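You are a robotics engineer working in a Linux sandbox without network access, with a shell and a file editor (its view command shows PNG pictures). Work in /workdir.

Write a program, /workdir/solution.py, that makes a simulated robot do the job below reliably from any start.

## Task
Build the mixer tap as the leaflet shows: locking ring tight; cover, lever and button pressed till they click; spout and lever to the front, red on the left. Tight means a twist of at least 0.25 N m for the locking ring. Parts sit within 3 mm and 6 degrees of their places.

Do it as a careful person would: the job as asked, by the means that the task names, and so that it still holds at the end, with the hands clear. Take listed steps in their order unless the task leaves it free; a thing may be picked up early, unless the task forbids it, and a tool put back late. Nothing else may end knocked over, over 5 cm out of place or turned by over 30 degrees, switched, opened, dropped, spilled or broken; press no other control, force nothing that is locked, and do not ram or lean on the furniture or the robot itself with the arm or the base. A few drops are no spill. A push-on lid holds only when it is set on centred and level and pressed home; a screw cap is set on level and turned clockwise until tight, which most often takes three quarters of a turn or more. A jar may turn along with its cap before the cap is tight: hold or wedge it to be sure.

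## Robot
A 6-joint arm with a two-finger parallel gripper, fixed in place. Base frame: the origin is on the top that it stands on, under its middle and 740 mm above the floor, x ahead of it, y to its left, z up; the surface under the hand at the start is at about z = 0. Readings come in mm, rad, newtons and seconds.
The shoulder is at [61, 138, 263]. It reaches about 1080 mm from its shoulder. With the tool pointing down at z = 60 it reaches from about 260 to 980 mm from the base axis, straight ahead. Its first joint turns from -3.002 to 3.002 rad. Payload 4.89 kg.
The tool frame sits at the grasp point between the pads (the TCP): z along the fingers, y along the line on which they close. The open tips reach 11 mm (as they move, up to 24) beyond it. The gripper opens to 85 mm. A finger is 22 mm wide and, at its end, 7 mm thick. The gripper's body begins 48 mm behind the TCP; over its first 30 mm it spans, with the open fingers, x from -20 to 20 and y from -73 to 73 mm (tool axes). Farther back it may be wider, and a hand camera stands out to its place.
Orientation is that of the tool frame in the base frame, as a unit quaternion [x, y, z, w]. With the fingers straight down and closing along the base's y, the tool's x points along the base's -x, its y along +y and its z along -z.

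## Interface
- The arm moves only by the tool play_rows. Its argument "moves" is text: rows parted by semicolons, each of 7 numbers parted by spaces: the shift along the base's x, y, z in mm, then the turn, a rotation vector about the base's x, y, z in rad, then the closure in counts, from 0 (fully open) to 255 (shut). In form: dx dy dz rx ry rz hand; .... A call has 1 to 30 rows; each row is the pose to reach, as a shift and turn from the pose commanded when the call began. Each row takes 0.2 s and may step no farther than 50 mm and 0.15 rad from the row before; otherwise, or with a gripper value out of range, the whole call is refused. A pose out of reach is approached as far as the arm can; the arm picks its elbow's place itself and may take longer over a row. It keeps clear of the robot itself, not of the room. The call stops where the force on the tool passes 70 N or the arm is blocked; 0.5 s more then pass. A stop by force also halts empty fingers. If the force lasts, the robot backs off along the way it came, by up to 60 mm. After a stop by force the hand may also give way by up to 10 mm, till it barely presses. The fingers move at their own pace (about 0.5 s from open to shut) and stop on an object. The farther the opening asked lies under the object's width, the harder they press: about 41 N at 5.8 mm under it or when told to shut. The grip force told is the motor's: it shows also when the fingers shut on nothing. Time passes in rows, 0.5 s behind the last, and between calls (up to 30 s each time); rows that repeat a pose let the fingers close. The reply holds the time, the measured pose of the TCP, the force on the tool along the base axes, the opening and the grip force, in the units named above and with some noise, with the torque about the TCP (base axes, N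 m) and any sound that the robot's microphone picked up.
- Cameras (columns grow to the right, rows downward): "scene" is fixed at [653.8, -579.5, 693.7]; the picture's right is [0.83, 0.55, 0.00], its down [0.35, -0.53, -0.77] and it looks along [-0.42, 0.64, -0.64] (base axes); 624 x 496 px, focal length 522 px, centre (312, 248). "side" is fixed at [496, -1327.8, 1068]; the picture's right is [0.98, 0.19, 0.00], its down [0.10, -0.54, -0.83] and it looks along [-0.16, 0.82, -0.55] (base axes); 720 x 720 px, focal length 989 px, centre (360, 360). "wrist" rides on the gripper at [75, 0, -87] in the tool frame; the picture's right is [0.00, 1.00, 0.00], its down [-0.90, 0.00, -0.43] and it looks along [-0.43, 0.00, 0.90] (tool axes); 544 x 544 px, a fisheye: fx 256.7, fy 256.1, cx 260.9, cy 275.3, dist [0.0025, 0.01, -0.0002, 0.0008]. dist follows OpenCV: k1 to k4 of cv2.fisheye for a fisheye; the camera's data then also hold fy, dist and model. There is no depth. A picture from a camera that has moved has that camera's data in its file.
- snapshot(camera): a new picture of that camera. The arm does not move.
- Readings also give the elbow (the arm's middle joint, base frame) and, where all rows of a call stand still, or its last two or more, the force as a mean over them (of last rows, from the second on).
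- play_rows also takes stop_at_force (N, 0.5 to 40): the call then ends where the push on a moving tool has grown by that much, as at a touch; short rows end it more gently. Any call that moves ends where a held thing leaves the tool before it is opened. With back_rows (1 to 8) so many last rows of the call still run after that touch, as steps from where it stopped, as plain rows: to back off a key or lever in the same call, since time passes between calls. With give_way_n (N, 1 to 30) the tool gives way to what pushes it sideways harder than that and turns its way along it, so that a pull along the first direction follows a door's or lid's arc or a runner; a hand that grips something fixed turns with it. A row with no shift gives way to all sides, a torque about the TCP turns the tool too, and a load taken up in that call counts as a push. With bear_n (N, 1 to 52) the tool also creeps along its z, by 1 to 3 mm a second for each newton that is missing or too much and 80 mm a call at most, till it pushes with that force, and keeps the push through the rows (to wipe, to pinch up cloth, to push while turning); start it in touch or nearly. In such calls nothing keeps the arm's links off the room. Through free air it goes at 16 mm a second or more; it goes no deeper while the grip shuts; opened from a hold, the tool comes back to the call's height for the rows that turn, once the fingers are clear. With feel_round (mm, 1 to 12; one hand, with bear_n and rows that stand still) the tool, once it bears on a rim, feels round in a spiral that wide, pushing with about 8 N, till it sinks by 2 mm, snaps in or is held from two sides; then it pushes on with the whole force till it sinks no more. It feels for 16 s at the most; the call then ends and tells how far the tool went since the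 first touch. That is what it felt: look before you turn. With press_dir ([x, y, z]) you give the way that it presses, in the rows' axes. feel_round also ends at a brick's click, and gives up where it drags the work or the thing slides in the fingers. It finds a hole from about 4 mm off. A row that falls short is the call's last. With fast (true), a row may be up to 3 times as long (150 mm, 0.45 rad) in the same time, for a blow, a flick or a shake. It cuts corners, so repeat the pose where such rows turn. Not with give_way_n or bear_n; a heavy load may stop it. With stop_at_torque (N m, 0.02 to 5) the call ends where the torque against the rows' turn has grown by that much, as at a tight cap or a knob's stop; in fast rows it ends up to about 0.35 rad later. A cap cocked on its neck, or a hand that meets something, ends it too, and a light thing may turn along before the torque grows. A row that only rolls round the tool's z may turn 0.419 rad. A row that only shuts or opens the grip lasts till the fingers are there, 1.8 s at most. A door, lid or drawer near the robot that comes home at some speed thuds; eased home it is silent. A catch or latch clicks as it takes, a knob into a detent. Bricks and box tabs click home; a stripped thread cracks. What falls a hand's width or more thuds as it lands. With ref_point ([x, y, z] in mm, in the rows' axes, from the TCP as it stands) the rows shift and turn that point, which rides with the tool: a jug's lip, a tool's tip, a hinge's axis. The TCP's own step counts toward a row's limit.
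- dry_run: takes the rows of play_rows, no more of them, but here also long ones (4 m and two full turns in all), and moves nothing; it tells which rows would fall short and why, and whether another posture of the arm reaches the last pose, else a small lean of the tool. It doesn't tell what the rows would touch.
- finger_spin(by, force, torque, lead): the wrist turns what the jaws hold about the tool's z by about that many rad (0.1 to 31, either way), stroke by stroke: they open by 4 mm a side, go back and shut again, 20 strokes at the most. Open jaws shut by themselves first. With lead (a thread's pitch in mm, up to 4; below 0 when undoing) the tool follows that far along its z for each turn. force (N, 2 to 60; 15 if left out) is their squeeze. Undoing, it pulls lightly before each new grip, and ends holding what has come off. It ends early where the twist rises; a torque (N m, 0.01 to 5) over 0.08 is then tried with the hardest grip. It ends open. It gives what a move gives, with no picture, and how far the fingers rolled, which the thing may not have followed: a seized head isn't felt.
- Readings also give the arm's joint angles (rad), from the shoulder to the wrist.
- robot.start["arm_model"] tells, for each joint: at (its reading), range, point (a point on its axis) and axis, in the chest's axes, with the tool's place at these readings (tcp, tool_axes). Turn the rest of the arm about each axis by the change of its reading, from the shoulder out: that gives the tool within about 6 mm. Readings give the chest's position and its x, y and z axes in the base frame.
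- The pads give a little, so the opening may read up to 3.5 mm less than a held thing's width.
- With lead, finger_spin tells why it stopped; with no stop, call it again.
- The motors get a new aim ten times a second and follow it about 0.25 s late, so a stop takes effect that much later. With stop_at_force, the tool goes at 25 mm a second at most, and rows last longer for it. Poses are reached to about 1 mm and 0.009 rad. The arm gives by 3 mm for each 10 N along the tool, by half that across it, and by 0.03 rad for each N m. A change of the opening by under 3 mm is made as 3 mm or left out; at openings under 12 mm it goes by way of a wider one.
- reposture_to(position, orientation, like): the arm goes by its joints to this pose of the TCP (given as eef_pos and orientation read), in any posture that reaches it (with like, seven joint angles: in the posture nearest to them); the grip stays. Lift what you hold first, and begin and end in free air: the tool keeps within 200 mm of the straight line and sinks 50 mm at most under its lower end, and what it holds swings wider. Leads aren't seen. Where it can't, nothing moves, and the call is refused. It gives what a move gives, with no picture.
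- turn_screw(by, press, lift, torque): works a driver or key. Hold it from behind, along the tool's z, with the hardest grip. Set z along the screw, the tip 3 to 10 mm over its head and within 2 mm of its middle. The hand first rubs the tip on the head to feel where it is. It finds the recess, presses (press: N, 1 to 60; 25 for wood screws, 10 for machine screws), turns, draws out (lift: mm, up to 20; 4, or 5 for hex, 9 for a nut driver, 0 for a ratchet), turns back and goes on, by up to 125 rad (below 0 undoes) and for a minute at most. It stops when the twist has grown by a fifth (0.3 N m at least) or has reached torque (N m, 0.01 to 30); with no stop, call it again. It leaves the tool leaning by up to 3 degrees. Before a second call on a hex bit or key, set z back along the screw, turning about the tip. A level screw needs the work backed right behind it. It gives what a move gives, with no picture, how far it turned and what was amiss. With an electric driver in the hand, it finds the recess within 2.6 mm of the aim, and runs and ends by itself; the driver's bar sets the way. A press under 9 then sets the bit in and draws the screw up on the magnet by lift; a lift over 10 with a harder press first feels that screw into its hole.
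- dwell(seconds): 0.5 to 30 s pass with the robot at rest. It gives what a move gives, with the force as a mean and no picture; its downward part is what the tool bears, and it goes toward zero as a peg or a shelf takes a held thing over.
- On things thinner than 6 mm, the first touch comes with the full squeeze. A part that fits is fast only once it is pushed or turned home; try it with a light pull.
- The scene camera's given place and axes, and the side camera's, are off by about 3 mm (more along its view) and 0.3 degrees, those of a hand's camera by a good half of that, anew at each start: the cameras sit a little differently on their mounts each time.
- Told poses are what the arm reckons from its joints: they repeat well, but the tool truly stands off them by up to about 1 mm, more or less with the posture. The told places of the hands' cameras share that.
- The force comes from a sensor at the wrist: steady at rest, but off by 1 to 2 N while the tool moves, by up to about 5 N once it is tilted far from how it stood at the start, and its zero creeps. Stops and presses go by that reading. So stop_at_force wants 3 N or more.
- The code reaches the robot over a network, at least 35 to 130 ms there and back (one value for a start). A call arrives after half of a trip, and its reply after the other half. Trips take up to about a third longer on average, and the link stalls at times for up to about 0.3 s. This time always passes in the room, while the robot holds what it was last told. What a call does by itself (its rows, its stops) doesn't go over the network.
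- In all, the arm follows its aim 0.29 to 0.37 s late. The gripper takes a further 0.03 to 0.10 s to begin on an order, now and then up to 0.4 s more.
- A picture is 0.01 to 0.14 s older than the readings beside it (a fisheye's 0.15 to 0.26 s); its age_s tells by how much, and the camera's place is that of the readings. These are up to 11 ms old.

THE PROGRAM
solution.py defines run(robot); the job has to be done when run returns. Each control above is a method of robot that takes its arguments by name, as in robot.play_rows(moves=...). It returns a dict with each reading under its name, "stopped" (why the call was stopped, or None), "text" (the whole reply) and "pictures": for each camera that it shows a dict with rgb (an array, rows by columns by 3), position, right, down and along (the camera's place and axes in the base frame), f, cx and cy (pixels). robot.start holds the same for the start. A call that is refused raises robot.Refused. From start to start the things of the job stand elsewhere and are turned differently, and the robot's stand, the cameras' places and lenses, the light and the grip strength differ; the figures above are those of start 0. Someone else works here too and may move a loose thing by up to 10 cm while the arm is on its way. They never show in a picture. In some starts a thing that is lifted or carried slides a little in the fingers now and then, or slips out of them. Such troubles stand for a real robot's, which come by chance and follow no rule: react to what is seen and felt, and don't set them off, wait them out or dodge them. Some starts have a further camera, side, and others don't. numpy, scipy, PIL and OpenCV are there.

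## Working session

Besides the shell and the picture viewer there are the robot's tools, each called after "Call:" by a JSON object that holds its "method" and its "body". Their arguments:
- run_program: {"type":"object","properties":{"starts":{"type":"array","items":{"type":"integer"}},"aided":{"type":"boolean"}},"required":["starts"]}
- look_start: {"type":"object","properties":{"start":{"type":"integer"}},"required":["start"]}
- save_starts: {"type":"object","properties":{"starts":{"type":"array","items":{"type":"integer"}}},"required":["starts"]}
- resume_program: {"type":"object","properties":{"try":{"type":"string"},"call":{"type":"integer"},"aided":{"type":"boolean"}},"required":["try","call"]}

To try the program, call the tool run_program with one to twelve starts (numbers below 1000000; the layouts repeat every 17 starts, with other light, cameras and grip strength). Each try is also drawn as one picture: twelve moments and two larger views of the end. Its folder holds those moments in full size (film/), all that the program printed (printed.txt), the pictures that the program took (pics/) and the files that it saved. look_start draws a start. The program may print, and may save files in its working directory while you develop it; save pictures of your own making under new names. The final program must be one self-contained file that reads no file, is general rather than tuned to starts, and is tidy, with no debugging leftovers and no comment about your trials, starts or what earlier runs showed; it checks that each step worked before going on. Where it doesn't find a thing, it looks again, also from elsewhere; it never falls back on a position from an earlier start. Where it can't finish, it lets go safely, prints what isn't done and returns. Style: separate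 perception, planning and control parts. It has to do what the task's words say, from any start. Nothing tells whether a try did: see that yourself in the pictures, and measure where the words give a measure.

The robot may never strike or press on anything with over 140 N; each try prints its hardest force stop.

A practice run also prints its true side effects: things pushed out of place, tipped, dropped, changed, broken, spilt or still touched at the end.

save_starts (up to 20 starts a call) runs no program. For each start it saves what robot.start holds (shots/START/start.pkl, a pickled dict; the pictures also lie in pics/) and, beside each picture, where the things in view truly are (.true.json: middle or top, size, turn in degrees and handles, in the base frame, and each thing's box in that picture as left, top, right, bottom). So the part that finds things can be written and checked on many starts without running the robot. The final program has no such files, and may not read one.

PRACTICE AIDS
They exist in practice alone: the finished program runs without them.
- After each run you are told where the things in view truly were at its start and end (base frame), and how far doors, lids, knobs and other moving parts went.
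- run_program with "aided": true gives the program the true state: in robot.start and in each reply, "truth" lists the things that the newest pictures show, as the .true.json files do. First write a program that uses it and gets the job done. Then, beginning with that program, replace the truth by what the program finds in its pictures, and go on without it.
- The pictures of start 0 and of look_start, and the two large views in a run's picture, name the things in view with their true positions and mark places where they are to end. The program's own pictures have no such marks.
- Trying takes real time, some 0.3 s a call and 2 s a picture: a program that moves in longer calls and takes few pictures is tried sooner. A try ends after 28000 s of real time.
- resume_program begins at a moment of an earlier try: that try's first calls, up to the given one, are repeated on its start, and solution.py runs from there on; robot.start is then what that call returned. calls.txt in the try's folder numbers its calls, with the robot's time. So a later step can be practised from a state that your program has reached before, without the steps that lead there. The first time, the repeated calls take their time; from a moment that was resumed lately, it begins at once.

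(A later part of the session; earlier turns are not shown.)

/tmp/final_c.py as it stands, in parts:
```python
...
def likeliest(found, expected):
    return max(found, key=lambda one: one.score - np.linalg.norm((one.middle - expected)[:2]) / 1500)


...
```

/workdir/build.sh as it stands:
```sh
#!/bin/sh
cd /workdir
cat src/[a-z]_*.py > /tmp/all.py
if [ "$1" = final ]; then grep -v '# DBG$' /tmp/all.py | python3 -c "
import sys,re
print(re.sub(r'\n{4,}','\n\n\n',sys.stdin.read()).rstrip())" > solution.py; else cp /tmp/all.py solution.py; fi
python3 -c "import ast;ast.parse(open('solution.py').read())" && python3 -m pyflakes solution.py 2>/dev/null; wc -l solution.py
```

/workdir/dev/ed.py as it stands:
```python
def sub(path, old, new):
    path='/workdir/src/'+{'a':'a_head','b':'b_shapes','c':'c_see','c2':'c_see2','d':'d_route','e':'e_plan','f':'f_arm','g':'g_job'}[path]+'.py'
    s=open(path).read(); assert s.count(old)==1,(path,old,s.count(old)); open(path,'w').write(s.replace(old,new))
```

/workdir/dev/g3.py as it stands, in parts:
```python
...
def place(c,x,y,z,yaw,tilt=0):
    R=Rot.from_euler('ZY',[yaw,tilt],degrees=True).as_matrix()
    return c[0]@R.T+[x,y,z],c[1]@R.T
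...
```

```bash
cd /workdir; sed -n 471,960p solution.py
```

```text
    poses = poses[peaks[np.argsort(-scores[peaks])[:count]]]
    if shape.keyed:
        poses = np.array([best_turn(view, shape, pose) for pose in poses])
    return poses[np.argsort(-match(view, shape, poses))]


# ------------------------------------------------------------------ perception: exact poses

FINGER_ROW = 320
FAINT, SEEN, SURE, CLEAR = 0.27, 0.4, 0.55, 0.65
LYING = np.array([3, 3, 1.5, 0.02, 0.02, 0.1])
STANDING = np.array([3, 3, 1e-3, 1e-5, 1e-5, 0.03])
HELD = np.array([0.15, 0.3, 0.15, 0.003, 0.003, 0.015])
SLID = np.array([0.15, 0.3, 0.5, 0.003, 0.02, 0.015])
SWINGING = np.array([0.2, 0.2, 0.5, 0.003, 0.01, 0.03])
SEATED = np.array([0.5, 0.5, 1, 0.01, 0.01, 0.1])
MOUNT = np.array([2, 2, 2, 0.005, 0.005, 0.005])


def nearest_edges(view, pose, edges, reach):
    """For each feature: its place on the thing, the picture's edge within reach pixels, its normal and clarity."""
    points, tangents, shows = (values[0] for values in view.facing([pose], edges))
    pixels, along = view.trace(points.astype(float), tangents)
    normal = along[:, ::-1] * [1, -1]
    offsets = np.arange(-reach - 1, reach + 1.01, 0.25)
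    across = pixels[:, None] + offsets[:, None] * normal[:, None]
    profile = sum(sample(view.image, across + k * along[:, None], cv2.INTER_CUBIC) for k in (-1, 0, 1)) / 3
    slope, offsets = np.linalg.norm(profile[:, 4:] - profile[:, :-4], axis=2), offsets[3:-3]
    before, here, after = slope[:, :-2], slope[:, 1:-1], slope[:, 2:]
    merit = np.sqrt(here) * (here >= before) * (here > after) * np.exp(-0.5 * (offsets / reach) ** 2)
    best = (np.arange(len(edges)), merit.argmax(axis=1))
    peak = 0.125 * (before - after)[best] / np.minimum((before - 2 * here + after)[best], -1e-9)
    weight = ramp(here[best], 0.02, 0.08) * (merit[best] > 0) * shows
    pixels = pixels + (offsets[best[1]] + np.clip(peak, -0.25, 0.25))[:, None] * normal
    return apply(np.linalg.inv(pose), points), pixels, normal, weight


def fit(views, edges, pose, slack, pivot=None, mount_slack=None, reaches=(3, 2, 1.5, 1.5), lowest_row=np.inf):
    """Moves the pose till the edges lie on those of the pictures; gives the pose and the camera's mount.

    slack is how far it may be off, along and about the axes of the pivot (a pose in the thing's
    frame). With mount_slack, the hand camera's mount is fitted too.
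    """
    pivot = pose_of(UP * edges[0, 2]) if pivot is None else pivot
    back = np.linalg.inv(pivot)
    slack = np.concatenate([slack, [] if mount_slack is None else mount_slack])
    change = np.zeros(len(slack))
    mount = np.linalg.inv(views[0].told) @ views[0].pose

    def state(values):
        return pose @ pivot @ nudge(values) @ back, mount if mount_slack is None else mount @ nudge(values[6:])

    def misses(values, found):
        thing, camera = state(values)
        return np.concatenate([((view.project(apply(thing, points), view.told @ camera) - pixels) * normal).sum(axis=1)
                               for view, (points, pixels, normal, _) in zip(views, found)])

    for reach in reaches:
        thing, camera = state(change)
        for view in views:
            view.pose = view.told @ camera
        found = [nearest_edges(view, thing, edges, reach) for view in views]
        clarity = np.concatenate([weight * (pixels[:, 1] < lowest_row) for _, pixels, _, weight in found])
        for _ in range(4):
            miss = misses(change, found)
            slopes = np.stack([misses(change + step, found) - miss for step in np.diag(slack) * 1e-3], axis=1) * 1e3
            weighted = slopes.T * clarity / (miss ** 2 + (reach / 3) ** 2)
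            change -= slack * np.linalg.solve(weighted @ slopes + np.eye(len(slack)), weighted @ miss + change / slack)
    return state(change)


@dataclass
class Sighting:
    shape: Shape
    pose: np.ndarray
    score: float

    @property
    def middle(self):
        return self.shape.middle(self.pose)

    @property
    def fallen(self):
        return tilt_of(self.pose) > FALLEN

    @property
    def on_its_side(self):
        return FALLEN < tilt_of(self.pose) < np.pi - FALLEN

    def distance(self, other):
        return np.linalg.norm((self.middle - other.middle)[:2])

    def overlaps(self, other):
        first, second = (apply(one.pose, UP * one.shape.height / 2)[:2] for one in (self, other))
        return np.linalg.norm(first - second) < self.shape.radius + other.shape.radius - 10

    def repeats(self, other):
        return self.shape is other.shape and self.distance(other) < 15


def clearest(found):
    return max(found, key=lambda one: one.score)


def likeliest(found, expected):
    return max(found, key=lambda one: one.score - np.linalg.norm((one.middle - expected)[:2]) / 1500)


def sighting(views, shape, pose, slack=LYING):
    """The shape fitted near the pose; its score is what most of the views bear out."""
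    pivot = pose_of(shape.focus) if shape.focus else None
    pose, _ = fit(views, shape.edges, pose, slack, pivot, lowest_row=FINGER_ROW if shape is PLATE else np.inf)
    return Sighting(shape, pose, median_low(float(match(view, shape, pose[None])[0]) for view in views))


def sightings(view, shape, centre, span, rests, grounds=GROUNDS[:1]):
    """The likeliest places of a loose part round the centre, if it lies in one of these ways."""
    found = []
    for ground, rest in product(grounds, rests):
        guess = shifted(rest, (centre - shape.middle(rest)) * [1, 1, 0] + UP * ground)
        extent = np.linalg.norm(apply(guess, shape.rims[:, :3]) - shape.middle(guess), axis=1).max()
        swept = extent * np.sin(tilt_of(rest)) / view.pixel_size(shape.middle(guess))
        turns = np.linspace(0, 2 * np.pi, int(np.clip(2 * swept, 1, 144 if shape.focus else 8)), endpoint=False)
        found += [sighting([view], shape, pose) for pose in candidates(view, shape, guess, span, turns)[:3]]
    return [one for one in found if one.score > FAINT]


def any_way(view, shape, centre, span):
    """The likeliest places of a loose part round the centre, whether it stands or has fallen over."""
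    return [one for look in shape.looks for one in sightings(view, look, centre, span, look.rests)]


def agreed(views, guesses):
    """The guess that the views bear out best."""
    return clearest(sighting(views, one.shape, one.pose) for one in guesses)


def rocked(views, seen):
    """The sighting tipped for as long as the views bear that out better: a part may lie on an edge."""
    for _ in range(3):
        tips = [nudge(np.r_[0, 0, 0, 0.2 * unit(angle)], seen.middle) for angle in np.arange(6) * np.pi / 3]
        better = agreed(views, [replace(seen, pose=tip @ seen.pose) for tip in tips])
        if better.score < seen.score + 0.03:
            break
        seen = better
    return seen


def propped_up(view, shape, seen):
    """The sighting, or a clearly better one of the part leaning on something there."""
    found = [one for look in shape.looks for one in sightings(view, look, look.middle(seen.pose), 35, leans(look))]
    best = rocked([view], clearest(found + [seen]))
    return best if best.score > seen.score + 0.06 else seen


def pinned_down(views, shape, last):
    """A loose part in close views: as it was last seen, or else lying in any way near by."""
    guesses = [sighting([view], last.shape, candidates(view, last.shape, last.pose, 8)[0]) for view in views]
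    seen = agreed(views, guesses)
    if seen.score > CLEAR and not seen.fallen:
        return seen
    for view, look in product(views[-2:], shape.looks):
        guesses += sightings(view, look, look.middle(last.pose), 25, look.rests, GROUNDS)
    return rocked(views, agreed(views, guesses))


def on_tap(views, shape, seat, highest):
    """The best sighting of a part on the tap, between its seat and this height; its bar may have tipped it."""
    look, guesses = shape.on_post or shape, []
    for z, pitch in product(np.arange(seat[2, 3], highest, 4), (0, 20, 40, 60) if shape.bar_tip else (0,)):
        pose = candidates(views[0], look, at_height(seat, z) @ resting(0, pitch), 10 + pitch / 2, count=2)[0]
        guesses.append(sighting(views[:1], look, pose))
    return rocked(views, agreed(views, guesses))


def is_sunk(seen, body):
    """Whether a sighting reaches into the worktop or the tap's plate, and so can't be a real part."""
    points = apply(np.linalg.inv(body) @ seen.pose, hull(seen.shape))
    inside = np.hstack([np.max(PLATE_CORNERS, axis=0) - points, (points - np.min(PLATE_CORNERS, axis=0))[:, :2]])
    return max(inside.min(axis=1).max(), -points[:, 2].min()) > 4.5


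def tell_apart(found):
    """One sighting for each part, by name, no two at one place; the clearest are served first."""
    chosen = {}
    for one in sorted(found, key=lambda one: -one.score):
        if one.shape.name not in chosen and not any(one.overlaps(other) for other in chosen.values()):
            chosen[one.shape.name] = one
    return chosen


def right_way_round(views, seen):
    """The sighting of a part on its side with its top where its hole is; the last view has to face one end."""
    sight = views[-1].pose[:3, 3] - seen.middle
    poses = sorted(spun(seen.shape, seen.pose, (0, np.pi)), key=lambda pose: pose[:3, 2] @ sight)
    away, facing = (sighting(views, seen.shape, pose) for pose in poses)
    return facing if edge_match(views[-1], facing.pose[None], seen.shape.hole)[0] > 0.17 else away


def bare_places(view, places, radius):
    """Those of the places where the picture shows least within this radius."""
    disc = np.vstack([arc(size, 0, 40)[:, :3] for size in np.linspace(1, radius, 12)])
    edges = np.linalg.norm(sample(view.edges, view.project(places[:, None] + disc)), axis=2)
    return places[np.argsort((edges ** 3).mean(axis=1))[:len(places) // 7 + 1]]


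def with_lug_in_front(views, pose):
    """The cartridge's pose turned by quarters so that x points to its red lug; None if that isn't seen."""
    poses = rolled(pose, np.arange(4) * np.pi / 2)
    red = sum(view.colour_at("red", poses, LUG) for view in views)
    return poses[red.argmax()] if red.max() > 0.2 + 2 * np.sort(red)[-2] else None


def twisted(view, shape, pose):
    """The pose turned about its own axis, if its marks show clearly better that way."""
    poses = rolled(pose, np.arange(-180, 180) * DEG)
    scores = edge_match(view, poses, shape.marks) * colour_match(view, poses, shape.mark_colours)
    return poses[scores.argmax()] if scores.max() > 0.15 + 1.3 * scores[177:184].max() else pose


def in_hand(view, shape, tool, held, pads, slide):
    """A held part's sighting in the tool's frame, given where it was in the hand before.

    One picture doesn't tell how far off the part is. So it is taken to have either shifted a little
    across the line of sight, or else slid in the given direction and tipped about the pads' middle.
    """

    def showing(features):
        return features[view.facing([tool @ held], features)[2][0]] * (np.arange(10) < 6)

    edges = showing((shape.in_hand or shape).edges)
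    colours = [(name, showing(patch)) for name, patch in shape.in_hand.colours] if shape.in_hand else []

    def score(poses):
        return edge_match(view, poses, edges) * colour_match(view, poses, colours)

    def best(changes, slack):
        guesses = np.array([nudge(change, pads) @ held for change in changes])
        sizes = np.linalg.norm(np.array(changes) / [10, 10, 10, 0.3, 0.3, 0.3], axis=1)
        guess = guesses[(score(tool @ guesses) - 0.05 * sizes).argmax()]
        if can_twist:
            guess = np.linalg.inv(tool) @ twisted(view, shape, tool @ guess)
        pose, _ = fit([view], edges, tool @ guess, slack, np.linalg.inv(guess) @ pose_of(pads), reaches=(1.5, 1.5))
        return Sighting(shape, np.linalg.inv(tool) @ pose, float(score(pose[None])[0]))

    closing = np.array([0.0, 1.0, 0.0])
    across = np.cross(closing, shape.middle(held) - (np.linalg.inv(tool) @ view.pose)[:3, 3])
    across /= np.linalg.norm(across)
    can_twist = bool(shape.mark_colours)
    twists = [held[:3, 2] * angle * DEG for angle in (range(-4, 5) if can_twist else [0])]
    kept = best([np.r_[across * shift + closing * side, twist] for shift in np.arange(-2, 2.1, 0.4)
                 for side in np.arange(-1.2, 1.3, 0.4) for twist in twists], HELD)
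    slid = best([np.r_[slide * shift + closing * side, closing * pitch] for shift in np.arange(-9, 14, 0.5)
                 for side in (-0.6, 0, 0.6) for pitch in np.arange(-21, 22, 1.5) * DEG], SLID)
    return slid if slid.score > kept.score + 0.06 else kept


def settled(views, seen):
    """A standing part's sighting set into one of its ways to rest, if the pictures can't tell it from that."""
    options = [(0.0, seen)]
    for ground, rest in product(GROUNDS, seen.shape.rests):
        pose = upright(UP * ground, heading(seen.pose)) @ rest
        off = seen.middle - seen.shape.middle(pose)
        if abs(off[2]) < 6 and np.linalg.norm(turn_between(pose, seen.pose)) < 4 * DEG:
            still = sighting(views, seen.shape, shifted(pose, off * [1, 1, 0]), STANDING)
            options.append((still.score + 0.04 * (ground == BOARD_TOP) - 0.01 * abs(off[2]), still))
    return max(options, key=lambda option: option[0])[1]


def spout_on(view, seat):
    """The sighting of the spout on the tap, however it is swung."""
    poses = spun(SPOUT, seat, np.arange(-120, 121) * DEG)
    pose = poses[edge_match(view, poses, SPOUT.marks).argmax()]
    pose, _ = fit([view], SPOUT.marks, pose, SWINGING, pivot=np.eye(4))
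    return Sighting(SPOUT, pose, float(edge_match(view, pose[None], SPOUT.marks)[0]))


def button_on(view, seat):
    """The sighting of the button on the tap, however it is twisted."""
    return sighting([view], BUTTON, candidates(view, BUTTON, seat, 2, count=2)[0], SEATED)


# ------------------------------------------------------------------ planning: what is in the way
# Obstacles are upright columns, one row each: x, y, radius, height of the top.

FIRST_AXIS = np.array([60.0, 0.0])
WRIST_OFFSET = 131.0
LEAFLET_FOOT = 95.0
STAND = np.array([(x, y, 20, 100) for x in range(-100, 131, 23) for y in range(-195, 111, 17)
                  if x == 130 or y in (-195, 111)], float)


def columns(shape, pose):
    """Columns that enclose a part."""
    if tilt_of(pose) > FALLEN:
        return np.insert(apply(pose, hull(shape)), 2, 8, axis=1)
    spots = [(0, 0, shape.height, shape.radius)]
    if shape.bar_tip:
        length, half_width, z = shape.bar_tip
        spots += [(x, 0, z, half_width + 2) for x in np.linspace(shape.radius, length - 5, 9)]
    spots = np.array(spots, float)
    return np.insert(apply(pose, spots[:, :3]), 2, spots[:, 3], axis=1)


def leaflet_columns(body):
    """The leaflet leans back from a line behind the tap."""
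    spots = apply(body, [(-LEAFLET_FOOT - back, side, min(20 + 2 * back, 270))
                         for back in range(0, 181, 20) for side in range(-290, 291, 29)])
    return np.insert(spots, 2, 18, axis=1)


def is_free(place, body):
    """Whether the worktop at this place is clear of the leaflet and of the robot's stand."""
    ahead, beside, _ = apply(np.linalg.inv(body), place)
    on_stand = np.all(place[:2] > STAND[:, :2].min(axis=0) - 30) and np.all(place[:2] < STAND[:, :2].max(axis=0) + 30)
    return (ahead > -LEAFLET_FOOT or abs(beside) > 270) and not on_stand


def hand_points(opening):
    """Points on the underside of the fingers, the gripper's body and the camera, in the tool's frame."""
    half, tip = opening / 2, tip_reach(opening)
    profile = [(11, half, tip), (11, half + 7.5, tip), (11, half + 9, tip - 18), (14, half + 14, tip - 30),
               (19, half + 24, tip - 45), (19, half / 2 + 46, -35), (20, 63 + opening / 8.5, -48), (38, 20, -48)]
    points = [(x * along, y * side, z) for x, y, z in profile for along in (-1, 0, 1) for side in (-1, 1)]
    return np.array(points + [(x, y, -65) for x in (60, 100) for y in (-25, 0, 25)])


def load_points(shape):
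    """Points of a part that is carried, with room for its bar to sag; no finger holds the lever's up."""
    points, sag = hull(shape), 1.2 if shape is LEVER else 0.25
    return np.vstack([points, points - sag * np.outer(np.maximum(points[:, 0] - shape.radius, 0), UP)])


def first_joint(place):
    x, y = np.asarray(place)[:2] - FIRST_AXIS
    return np.arctan2(y, x) - np.arcsin(min(1.0, WRIST_OFFSET / np.hypot(x, y)))


def wrist_centre(tool):
    return apply(tool, -UP * 242)


def housings(tool):
    """Points on the underside of the wrist's housings, in the base frame."""
    centre = wrist_centre(tool)
    across = unit(first_joint(centre) + np.pi / 2)
    link = np.cross(across, tool[:3, 2])
    inner = centre + 100 * link / np.linalg.norm(link)
    middles = [centre + along * tool[:3, 2] for along in (80, 0, -40)] + [inner, inner - WRIST_OFFSET * across]
    shell = np.vstack([arc(45, -35, 8)[:, :3], -60 * UP])
    return (np.array(middles)[:, None] + shell).reshape(-1, 3)


def swept(tool, points):
    return np.vstack([apply(tool, points), housings(tool)])


def gaps(points, obstacles):
    """Level and upright distance from each point to each column."""
    level = np.linalg.norm(points[:, None, :2] - obstacles[:, :2], axis=2) - obstacles[:, 2]
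    return level, points[:, None, 2] - obstacles[:, 3]


def clearance(points, obstacles):
    return np.maximum(*gaps(points, obstacles)).min()


def everywhere(height):
    """One column that covers the whole worktop."""
    return np.array([(0, 0, 5000, height)], float)


def safe_height(pose, points, obstacles):
    """The lowest TCP height here at which these points of the tool pass over everything."""
    level, above = gaps(swept(pose, points), obstacles)
    return pose[2, 3] + np.max(14 - above[level < 28])


# ------------------------------------------------------------------ planning: routes

ROLL_LIMIT = 2.85
INNER_RADIUS = 295.0


def radius_of(place):
    return np.linalg.norm(np.asarray(place)[:2] - FIRST_AXIS)


def neutral_yaw(place):
    """The tool's heading at this place when the wrist's roll is in the middle of its range."""
    return first_joint(place) + np.pi


def ceiling(place):
    """How high the TCP may be here before the elbow leans back into the pole on the robot's stand."""
    forearm = np.sqrt(max(radius_of(place) ** 2 - WRIST_OFFSET ** 2, 0)) - 25
    return 439 - np.sqrt(392 ** 2 - forearm ** 2) if first_joint(place) > 0.42 and forearm < 392 else np.inf


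def split_tool(pose):
    """The wrist's roll and the remaining lean (a rotation vector in tool axes) of a tool pose."""
    _, _, z, w = Rotation.from_matrix(pose[:3, :3] @ np.diag([1.0, -1.0, -1.0])).as_quat()
    yaw = 2 * np.arctan2(z, w)
    lean = Rotation.from_matrix(tool_pose((0, 0, 0), yaw)[:3, :3].T @ pose[:3, :3]).as_rotvec()
    return wrap(neutral_yaw(pose[:3, 3]) - yaw), lean


def outward(place, distance):
    return place + np.append(place[:2] - FIRST_AXIS, 0) * distance / radius_of(place)


def leant_out(tool):
    """The tool's pose leant a little about the TCP, so that the wrist comes away from the robot's base."""
    place = tool[:3, 3]
    return nudge(np.r_[0, 0, 0, 0.12 * np.cross(UP, outward(place, 1) - place)], place) @ tool


def out_of_lean(start, points, obstacles):
    """Waypoints: straight up till there is room, then upright on the spot."""
    place = start[:3, 3]
    turning = [start, tool_pose(place, neutral_yaw(place) - split_tool(start)[0])]
    height = max(place[2], *(safe_height(pose, points, obstacles) for pose in turning))
    return [at_height(pose, height) for pose in turning]


def route(start, goal, points, obstacles, loaded):
    """Waypoints: straight up, out of any steep lean, over the obstacles and round the robot, straight down.

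    A load is carried no higher than it has to be.
    """
    (roll0, lean0), (roll1, lean1) = split_tool(start), split_tool(goal)
    a, b = start[:3, 3], goal[:3, 3]
    if np.linalg.norm(lean0) > 0.75:
        leant, level = out_of_lean(start, points, obstacles)
        return [leant] + route(level, goal, points, obstacles, loaded)
    length = np.linalg.norm((b - a)[:2])
    shares = np.linspace(0, 1, int(max(length / 25, abs(roll1 - roll0) / 0.25)) + 2)
    places = a + np.outer(shares, b - a)
    detours = 1.5 * length * np.minimum(shares, 1 - shares)

    def pose_at(place, share):
        level = tool_pose(place, neutral_yaw(place) - roll0 - (roll1 - roll0) * share)
        return level @ pose_of(axes=turn(lean0 + (lean1 - lean0) * share))

    for _ in range(3):
        floors = np.array([safe_height(pose_at(*at), points, obstacles) for at in zip(places, shares)])
        floors = np.minimum(np.maximum.accumulate(floors), np.maximum.accumulate(floors[::-1])[::-1])
        for k, floor in enumerate(floors):
            while detours[k] > 5 and (radius_of(places[k]) < INNER_RADIUS or ceiling(places[k]) < floor):
                places[k], detours[k] = outward(places[k], 5), detours[k] - 5
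    heights = np.minimum(a[2], places[:, 2]) if loaded else places[:, 2]
    places[:, 2] = np.maximum(floors, np.minimum(heights, [ceiling(place) for place in places]))
    return [pose_at(*at) for at in zip(places, shares)] + [goal]


def blend(start, end, share):
    place = start[:3, 3] + (end[:3, 3] - start[:3, 3]) * share
    return pose_of(place, turn(turn_between(start, end) * share) @ start[:3, :3])


def in_steps(start, waypoints, step, swing=0.13):
    """The way through the waypoints, cut into poses no more than step and swing apart."""
    way = [start, *waypoints]
    sizes = [max(np.linalg.norm(b[:3, 3] - a[:3, 3]) / step, np.linalg.norm(turn_between(a, b)) / swing, 1e-6)
             for a, b in zip(way, way[1:])]
    ends = np.cumsum([0, *sizes])
    count = int(np.ceil(ends[-1]))
    spots = np.interp(np.arange(1, count) * ends[-1] / count, ends, np.arange(len(way)))
    return [blend(way[int(spot)], way[int(spot) + 1], spot % 1) for spot in spots] + [way[-1]]


def viewpoints(target, height, turns=(0, -1, 1, -2, 2), setbacks=(75, 115, 155)):
    """Tool poses from which the hand camera sees the target; with a setback of 75 it is right above it."""
    for setback in setbacks:
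        for angle in turns:
            yaw = neutral_yaw(target) + angle
            place = target - unit(yaw) * setback
            place = outward(place, max(INNER_RADIUS - radius_of(place), 0))
            yield tool_pose((*place[:2], max(min(height, ceiling(place)), 0.7 * height)), yaw)


# ------------------------------------------------------------------ planning: the steps and their grasps

ANY_WAY = np.arange(0, 360, 15) * DEG
CLEAR_OF_BAR = np.array([0, 15, -15, 30, -30, 180, 165, -165, 150, -150]) * DEG
OVER_BAR = np.array([90, 80, 100, -90, -80, -100]) * DEG  # one finger over the bar, so that it can't sag
ON_FLATS = np.array([0, 90, 180, 270]) * DEG


@dataclass(eq=False)
```

```bash
cd /workdir; sed -n 961,1345p solution.py; sed -n 1595,1650p solution.py
```

```text
class Step:
    """One step of the leaflet. Heights are those of the part's underside, unless said otherwise."""
    shape: Shape
    width: float        # the opening read when the part is held
    tips: float         # the fingertips' height above the part's underside
    grips: np.ndarray   # headings of the tool, from the part's front, at which it can be held
    entry: float        # the height at which it first meets the tap
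    release: float      # the height at which it is let go
    seat: float         # the height at which it ends
    spread: float       # the opening at which the fingertips touch its top
    waist: tuple = ()   # where it is held when it has fallen over: x, z and the width there
    clicks: bool = False

    @property
    def opening(self):
        return self.width + 13

    @property
    def wide_opening(self):
        """The opening that goes round the part when it has fallen over."""
        return self.waist[2] + (26 if self.waist[0] else 18)

    @property
    def engaged(self):
        """How far short of the release it may stop and still be sure to be on the tap."""
        return 0.4 * (self.entry - self.release)

    @property
    def pads(self):
        """The middle of the pads' touch on the part, in the tool's frame."""
        return UP * (tip_reach(self.width) - (self.shape.height - self.tips) / 2)


STEPS = [
    Step(SLIP_RING, 53.0, 1.5, ANY_WAY, entry=105, release=51, seat=35, spread=45),
    Step(SPOUT, 52.0, 41.0, OVER_BAR, entry=105, release=43, seat=43, spread=46, waist=(0, 48, 52)),
    Step(CARTRIDGE, 9.2, 54.0, ON_FLATS, entry=105, release=75, seat=75, spread=0, waist=(0, 30, 36)),
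    Step(LOCKING_RING, 50.0, 8.0, ANY_WAY, entry=122, release=100, seat=96, spread=28, waist=(0, 12, 50)),
    Step(COVER, 58.5, 8.0, ANY_WAY, entry=121, release=97, seat=96, spread=28, waist=(0, 15, 58), clicks=True),
    Step(LEVER, 39.5, 8.0, CLEAR_OF_BAR, entry=147, release=132, seat=131, spread=0, waist=(38, 26.5, 14), clicks=True),
    Step(BUTTON, 17.9, 8.5, ANY_WAY, entry=159, release=152, seat=152, spread=0, waist=(0, 10, 18), clicks=True),
]
SPOUT_STEP, BUTTON_STEP = STEPS[1], STEPS[6]


def grip_on(step, yaw, lean):
    """The tool's pose in the part's frame when it holds the part."""
    pads = tool_pose(UP * (step.tips + 4 + 8 * abs(lean)), yaw, lean)
    return pads @ pose_of(UP * (4 - tip_reach(step.width)))


def way_to_turn(step, seat, swing, covered):
    """The tool's way that turns a seated part back by this angle, and the openings before and during it.

    The topmost part is held. Once other parts cover the spout, shut fingers push its bar from the side.
    """
    handle, openings = grip_on(step, step.grips[0], 0), (step.opening, step.width - 10)
    if covered:
        side = np.sign(swing)
        handle = tool_pose((50, 21.7 * side, 28), side * np.pi / 2, -0.5) @ pose_of(-UP * tip_reach(0))
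        openings, swing = (0, 0), swing + 0.18 * side
    return [seat @ upright((0, 0, 0), angle) @ handle for angle in np.linspace(swing, 0, 12)], openings


def sits_right(step, pose):
    """Whether a part at this pose in the tap body's frame only needs to be made fast."""
    askew = step.shape.keyed and abs(heading(pose)) > 6 * DEG
    return pose[2, 3] < step.release + step.engaged and tilt_of(pose) < 6 * DEG and not askew


def sameness(tool, failed):
    """The cost of a grasp for putting the fingers in much the same places as those that have failed."""
    return sum(25 * ramp(abs(tool[:3, 1] @ other[:3, 1]), 0.5, 1) * ramp(np.linalg.norm((tool - other)[:3, 3]), 14, 0)
               for other in failed)


def levelled(shape, pose):
    """The part's pose raised just off its support and set upright."""
    middle = apply(pose, UP * shape.height / 3)
    return upright(middle + UP * (2 + shape.radius * np.sin(tilt_of(pose)) - shape.height / 3), heading(pose))


def over_tap(step, held, body, height):
    """The tool's pose that has the held part on the tap's axis at this height, facing the front."""
    tool = body @ pose_of(UP * height) @ np.linalg.inv(held)
    if step.shape.keyed:
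        return tool
    return nudge(np.r_[0, 0, 0, UP * (heading(body) - heading(tool))], body[:3, 3]) @ tool


def grasps(step, pose, body, obstacles, failed):
    """Ways to hold the part, as tool poses in its frame; the roomiest and most upright come first."""
    options = []
    hand = hand_points(step.opening)
    for yaw in step.grips:
        for lean in (0, 0.2, -0.2, 0.4, -0.4, 0.55, -0.55):
            grip = grip_on(step, yaw, lean)
            at_tap = over_tap(step, np.linalg.inv(grip), body, step.seat)
            rolls = [abs(split_tool(tool)[0]) for tool in (pose @ grip, at_tap)]
            room = clearance(swept(pose @ grip, hand), obstacles)
            if max(rolls) < ROLL_LIMIT:
                cost = (60 * abs(lean) - min(room, 14) - 4 * min(room, 2) + 0.5 * rolls[0]
                        + 1.5 * abs(wrap(heading(at_tap) - heading(body))) + sameness(pose @ grip, failed))
                options.append((cost, grip))
    return [grip for _, grip in sorted(options, key=lambda option: option[0])]


# ------------------------------------------------------------------ planning: standing a fallen part up
# The part is taken with the hand leant one way and set down with it leant the other way. What is
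# upside down gets onto its side in one go and onto its feet in the next. The spout tips forward onto
# its bar, and the hand has to lean with it; so the bar is not left pointing at the robot.

BAR_FACES = np.array([turn([0, -13 * DEG, 0]) @ UP, (0, 1, 0)])
BAR_ROOTS = {SPOUT: (14, 41), LEVER: (16, 29)}  # the heights between which a bar is in a finger's way


def upside_down(pose):
    return tilt_of(pose) > 150 * DEG


def places_on(board):
    """Places round a board's middle that leave the arm room to lean the hand."""
    places = board + np.array(list(product(range(-75, 76, 25), range(-75, 76, 25), [BOARD_TOP])))
    return places[[radius_of(place) > INNER_RADIUS for place in places]]


def hemmed_in(seen, failed):
    """Whether a part on its side has to be moved first, as the fingers keep finding no room beside it."""
    return seen.on_its_side and len(failed) % 3 == 2


def as_it_lies(step, seen, failed):
    """The step with the waist that suits the way its part lies."""
    if hemmed_in(seen, failed):
        return replace(step, waist=(0, step.shape.height / 2, step.shape.height))
    if step.shape is LEVER and upside_down(seen.pose):
        return replace(step, waist=(0, 5, step.width))
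    if step.shape is SPOUT and not seen.fallen:
        return replace(step, waist=(62, 33, 24))
    return step


def turning_axes(shape, pose):
    """The level axes about which a fallen part can be turned towards upright."""
    if upside_down(pose):
        return [unit(heading(pose) + angle) for angle in ((0, np.pi) if shape.bar_tip else ANY_WAY[::2])]
    axis = np.cross(pose[:3, 2], UP)
    return [axis / (np.linalg.norm(axis) + 1e-9)]


def waist_grips(step, pose, axis):
    """Tool poses that hold a fallen part so that it can be turned about this level axis, each with its cost."""
    x, z, width = step.waist
    hand, ground = hand_points(width), lowest(pose, hull(step.shape))
    by_bar, (bar_bottom, bar_top) = x > 0, BAR_ROOTS.get(step.shape, (np.inf, np.inf))
    closing = min(BAR_FACES @ pose[:3, :3].T, key=lambda face: abs(face[2])) if by_bar else axis
    leans, slides = ([0], (-7, 0, 7)) if by_bar else (np.arange(-4, 5) * 0.2, (-6, -3, 0, 3, 6))
    for side, lean, slide, depth in product((-1, 1), leans, slides, (3, 5, 8)):
        tool = tool_pose(apply(pose, (x, 0, z)), np.arctan2(closing[1], closing[0]) + side * np.pi / 2, lean)
        tool = tool @ pose_of((slide, 0, depth - tip_reach(width)))
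        fingers = apply(np.linalg.inv(pose) @ tool, hand[:12])[:, 2]
        on_bar = not by_bar and fingers.min() < bar_top and fingers.max() > bar_bottom
        if lowest(tool, hand) > ground + 1 and lowest(tool, hand[-6:]) > ground + 10 and not on_bar:
            yield 12 * abs(lean) - 2 * min(depth, 11 - abs(slide)), tool


def raised(step, pose, tool, axis):
    """The held part's pose turned up as far as the hand can set it down, with the cost of that."""
    outside, hand = hull(step.shape), hand_points(step.waist[2])
    hand[:, 2] += 6 * (hand[:, 2] < 0)
    options = []
    for tilt in (0, 8, 16, 24, 30, 36, 42, 80, 90, 100, 110):
        turned = nudge(np.r_[0, 0, 0, axis * (tilt_of(pose) - tilt * DEG)], step.shape.middle(pose)) @ pose
        turned = shifted(turned, UP * (lowest(pose, outside) - lowest(turned, outside)))
        put = turned @ np.linalg.inv(pose) @ tool
        drop = max(lowest(pose, outside) + 1 - lowest(put, hand), 0)
        if tilt * DEG <= max(tilt_of(pose) - 0.5, 0) and drop < 10:
            options.append((0.6 * tilt + 3 * drop + 25 * max(2.1 - tilt_of(put), 0), shifted(turned, UP * drop)))
    return min(options, key=lambda option: option[0], default=(np.inf, pose))


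def withdrawn(tool):
    return tool @ pose_of(-UP * 50)


def strain(tool, points, obstacles):
    """The cost of a leant pose of the tool: for things in the way, for the wrist's roll and for a tight elbow."""
    place = wrist_centre(tool) - UP * 242
    roll = abs(split_tool(pose_of(place, tool[:3, :3]))[0])
    if min(clearance(housings(pose), obstacles) for pose in (tool, withdrawn(tool))) < 25:
        return np.inf
    room = clearance(swept(tool, points), np.vstack([obstacles, everywhere(-12)]))
    cramped = max(INNER_RADIUS + 30 - radius_of(place), 0) + max(place[2] + 80 - ceiling(place), 0)
    return 10 * max(8 - room, 0) + roll + 100 * max(roll - 2.3, 0) + 0.5 * cramped


def cheapest_first(options):
    return [(tool, put) for cost, tool, put in sorted(options, key=lambda option: option[0]) if cost < np.inf]


def rightings(step, pose, places, obstacles, failed):
    """Ways to stand a fallen part up at one of the places, best first: where the tool takes it and sets it down."""
    hand, outside, plans, options = hand_points(step.wide_opening), hull(step.shape), [], []
    for axis in turning_axes(step.shape, pose):
        for grip_cost, tool in waist_grips(step, pose, axis):
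            cost, turned = raised(step, pose, tool, axis)
            plans.append((grip_cost + cost + strain(tool, hand, obstacles) + sameness(tool, failed), tool, turned))
    for cost, tool, turned in sorted(plans, key=lambda plan: plan[0])[:12]:
        held = np.linalg.inv(tool) @ pose
        points = np.vstack([hand, apply(held, outside)])
        for spin, place in product(spun(step.shape, turned, ANY_WAY[::2]), places):
            foot = np.append(apply(spin, UP * step.shape.height / 2)[:2], lowest(pose, outside))
            put = shifted(spin, place - foot) @ np.linalg.inv(held)
            swing = abs(split_tool(put)[0] - split_tool(tool)[0])
            inward = max(spin[:3, 0] @ (place - outward(place, 1)), 0) * (step.shape is SPOUT)
            options.append((cost + swing + 40 * inward + strain(put, points, obstacles), tool, put))
    return cheapest_first(options)


def shiftings(step, pose, places, obstacles):
    """Ways to take a part on its side by the two ends and lay it at one of the places, best first."""
    _, z, width = step.waist
    middle, ground, hand, options = apply(pose, UP * z), lowest(pose, hull(step.shape)), hand_points(width), []
    for side, lean, place in product((-1, 1), (0, 0.3, -0.3, 0.6, -0.6), places):
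        tool = tool_pose(middle, np.arctan2(pose[1, 2], pose[0, 2]) + side * np.pi / 2, lean)
        tool = tool @ pose_of(UP * (5 - tip_reach(width)))
        put = shifted(tool, place - np.append(middle[:2], ground))
        if lowest(tool, hand) > ground + 1:
            options.append((12 * abs(lean) + strain(tool, hand, obstacles) + strain(put, hand, obstacles), tool, put))
    return cheapest_first(options)


# ------------------------------------------------------------------ control: the arm

GIVE = 0.3  # mm that the arm yields for each newton along the tool


class Setback(Exception):
    """A step went wrong and has to be begun again."""


class GiveUp(Exception):
    """The job can't be finished."""


class Arm:
    """Absolute moves on top of play_rows; keeps track of the commanded pose."""

    def __init__(self, robot):
        self.robot = robot
        self.reading = robot.start
        self.adopt_measured()
        self.asked = self.width
        self.free_force = 0.0
        self.clicked = False    # whether a catch was heard to take, and not to let go since

    @property
    def closure(self):
        """The gripper's counts for the opening asked."""
        return int(round(np.interp(self.asked, [0, 17.9, 35.3, 52.1, 65.2, 85.1], [255, 200, 150, 100, 60, 0])))

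    @property
    def measured(self):
        return pose_of(self.reading["eef_pos"], Rotation.from_quat(self.reading["orientation"]).as_matrix())

    @property
    def width(self):
        return self.reading["grip_width"]

    @property
    def z(self):
        return self.reading["eef_pos"][2]

    @property
    def push(self):
        """How hard the tool presses down."""
        return self.reading["wrist_force"][2] - self.free_force

    @property
    def heard(self):
        return " ".join(text for text in self.reading["text"].splitlines() if text.startswith("heard"))

    @property
    def cramped(self):
        """Whether the last move fell short to keep the arm clear of itself."""
        return "would meet the robot" in self.reading["text"]

    def holds(self):
        return self.reading["gripper_force"] > 5 and self.width > max(self.asked + 4, 3)

    def note(self, reply):
        self.reading = reply
        last = max(("snap", "click", "pop"), key=self.heard.rfind)
        if last in self.heard:
            self.clicked = last != "pop"
        return reply

    def adopt_measured(self):
        self.pose, self.samples = self.measured, 0

    def rows(self, poses):
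        """The poses as text; a turn that grows past half a circle keeps its sense."""
        rows, swing = [], np.zeros(3)
        for pose in poses:
            short = turn_between(self.pose, pose)
            long = short * (1 - 2 * np.pi / (np.linalg.norm(short) + 1e-9))
            swing = short if np.linalg.norm(short - swing) <= np.linalg.norm(long - swing) else long
            rows.append("%.2f %.2f %.2f %.5f %.5f %.5f %d" % (*(pose - self.pose)[:3, 3], *swing, self.closure))
        return "; ".join(rows)

    def send(self, poses, **options):
        """One call; False if it was stopped."""
        reply = self.note(self.robot.play_rows(moves=self.rows(poses), **options))
        self.pose = poses[-1]
        return not reply["stopped"]

    def play(self, poses):
        """Runs through the poses in free air; False if the arm was stopped or fell short."""
        for first in range(0, len(poses), 15):
            arrived = self.send(poses[first:first + 15])
            off = np.linalg.norm(self.measured[:3, 3] - self.pose[:3, 3])
            if not arrived or off > 4 or np.linalg.norm(turn_between(self.pose, self.measured)) > 0.03:
                self.adopt_measured()
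                return False
            self.samples = min(self.samples + 1, 5)
            self.pose = blend(self.pose, self.measured, 1 / self.samples)
        return True

    def follow(self, waypoints, step=36.0):
        return self.play(in_steps(self.pose, waypoints, step) + [waypoints[-1]])

    def settle(self, pose):
        """A short move that ends exactly at the pose, also after the tool was pushed aside."""
        for _ in range(3):
            self.follow([pose], 6.0)
            if np.linalg.norm((self.measured - pose)[:3, 3]) < 0.9:
                break

    def reaches(self, *ways):
        """Whether the arm can go these ways, one after the other."""
        stride = sum(map(len, ways)) // (30 - 3 * len(ways)) + 1
        some = [pose for way in ways for pose in way[:-2:stride] + way[-2:]]
        text = self.robot.dry_run(moves=self.rows(some))["text"]
        return "every row is in reach" in text

    def lower(self, z, force, step, along=UP):
        """In a straight line from free air down to this height; False if it met something or fell short."""
        self.free_force = self.reading["wrist_force"][2]
        poses = in_steps(self.pose, [at_height(self.pose, z, along)], step)
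        for first in range(0, len(poses), 30):
            if not self.send(poses[first:first + 30], stop_at_force=force) or self.z > self.pose[2, 3] + 3.5:
                self.pose = at_height(self.pose, self.z - GIVE * max(self.push, 0), along)
                return False
        return True

    def bear(self, force, rows=6, spin=0.0, **options):
        """Presses straight down with this force, perhaps turning, and then stops pressing."""
        poses = [self.pose @ upright((0, 0, 0), spin * (k + 1) / rows) for k in range(rows)]
        self.send(poses, bear_n=force, press_dir=[0, 0, -1], **options)
        for _ in range(3):
            if self.push > 2.5:
                self.send([shifted(self.pose, UP * GIVE * self.push)] * 2)
        self.adopt_measured()

    def rise(self, z, step=15.0):
        """Straight up to this height, out of whatever the tool is touching."""
        return z <= self.pose[2, 3] or self.follow([at_height(self.pose, z)], step)

    def set_opening(self, opening):
        self.asked = opening
        self.send([self.pose] * 2)

    def spin(self, angle, torque, lead):
        """Screws what the jaws hold; tells how far it went and whether the torque was reached."""
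        reply = self.note(self.robot.finger_spin(by=angle, force=30, torque=torque, lead=lead))
        self.adopt_measured()
        self.asked = self.width
        return abs(reply["fingers rolled"]), "torque asked" in (reply["stopped"] or "")

    def picture(self, camera="wrist"):
        reply = self.robot.snapshot(camera=camera)
        return reply["pictures"][camera]


# ------------------------------------------------------------------ control: the job
            if shape is CARTRIDGE:
                self.find_lug(views)
            seen, grip = self.loose[shape.name], self.choose_grip(step, failed)
            self.go(shifted(seen.pose @ grip, UP * (shape.height - step.tips + 42)))
            views.append(self.view())
            now = sighting(views, shape, seen.pose)
            glare = before is not None and before.distance(seen) < 2
            if match(views[-1], shape, now.pose[None])[0] > SEEN or glare:
                self.loose[shape.name] = settled(views, now)
                return grip
            before = seen
        raise Setback(f"the {shape.name} does not stay standing")

    def close_on(self, shape, tool, width, tolerance, failed):
        """Shuts the fingers on a loose part and takes it as the load."""
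        arm = self.arm
        held = np.linalg.inv(arm.measured) @ self.loose[shape.name].pose
        held[1, 3] += (np.linalg.inv(tool) @ arm.measured)[1, 3]
        arm.set_opening(width - 2)
        arm.set_opening(max(width - 10, 0))
        if abs(arm.width - width) > tolerance:
            failed.append(tool)
            raise Setback(f"the fingers did not close on the {shape.name}")
        self.source, self.taken_at = self.loose.pop(shape.name), arm.measured
        self.load = replace(self.source, pose=held)

    def take(self, step, failed):
        """Picks the part up; grasps that go wrong are noted in failed, so that others are tried next."""
        arm, shape = self.arm, step.shape
        grip = self.approach(step, failed)
        tool, axis = self.loose[shape.name].pose @ grip, self.loose[shape.name].pose[:3, 2]
        arm.asked = step.opening
        arm.follow([shifted(tool, axis * (shape.height - step.tips + 12))], 15.0)
        arm.lower(tool[2, 3] - min(1.5, step.tips - 1.5), 4, 3.0, axis)
        if arm.z > tool[2, 3] + HOME or arm.push > 3:
            failed.append(tool)
            raise Setback(f"the fingers met something beside the {shape.name}")
        arm.send([tool] * 2)
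        self.close_on(shape, tool, step.width, 3, failed)
        held = self.load.pose
        arm.follow([levelled(shape, arm.pose @ held) @ np.linalg.inv(held)], 4.0)
        self.check_load(step)
        if not self.back_out():
            raise Setback(f"the {shape.name} was not lifted")

    def choose_righting(self, step, failed):
        name = step.shape.name
        seen = self.loose[name]
        board = min(apply(self.body, BOARD_PLACES), key=lambda place: np.linalg.norm(place - seen.middle))
        view = self.view_from(viewpoints(board, 250))
        places = bare_places(view, places_on(board), step.shape.radius + 12) if view else []
        obstacles = self.obstacles(without=name)
        if hemmed_in(seen, failed):
            plans = shiftings(step, seen.pose, places, obstacles)
        else:
            plans = rightings(step, seen.pose, places, obstacles, failed)
```

```bash
cd /workdir/dev; python3 - <<'EOF'
from ed import sub
sub('c2', "def likeliest(found, expected):\n", "def likeliest(found, expected):\n    \"\"\"The clearest sighting, with a bias towards those near the expected place.\"\"\"\n")
EOF
cd /workdir; ./build.sh final; awk 'length>120' solution.py; grep -c "DBG\|pickle" solution.py; diff /tmp/final_c.py solution.py; cp solution.py /tmp/final_d.py
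cat > dev/sheet.py <<'EOF'
import sys, glob
from PIL import Image, ImageDraw
run, name = sys.argv[1], sys.argv[2]
fs = sorted(glob.glob(f'/workdir/runs/{run}/pics/*wrist.png'))[int(sys.argv[3]) if len(sys.argv) > 3 else 6:]
cols, size = 10, 160
im = Image.new('RGB', (cols * size, (len(fs) + cols - 1) // cols * size)); d = ImageDraw.Draw(im)
for i, f in enumerate(fs):
    im.paste(Image.open(f).convert('RGB').crop((72, 40, 472, 440)).resize((size, size)), ((i % cols) * size, (i // cols) * size))
    d.text(((i % cols) * size + 3, (i // cols) * size + 3), f.split('/')[-1][:3], fill=(255, 255, 0))
im.save(name)
EOF
python3 dev/sheet.py 070_start170 /tmp/s170.png; python3 dev/sheet.py 070_start173 /tmp/s173.png
```

```text
1943 solution.py
0
575a576
>     """The clearest sighting, with a bias towards those near the expected place."""
```

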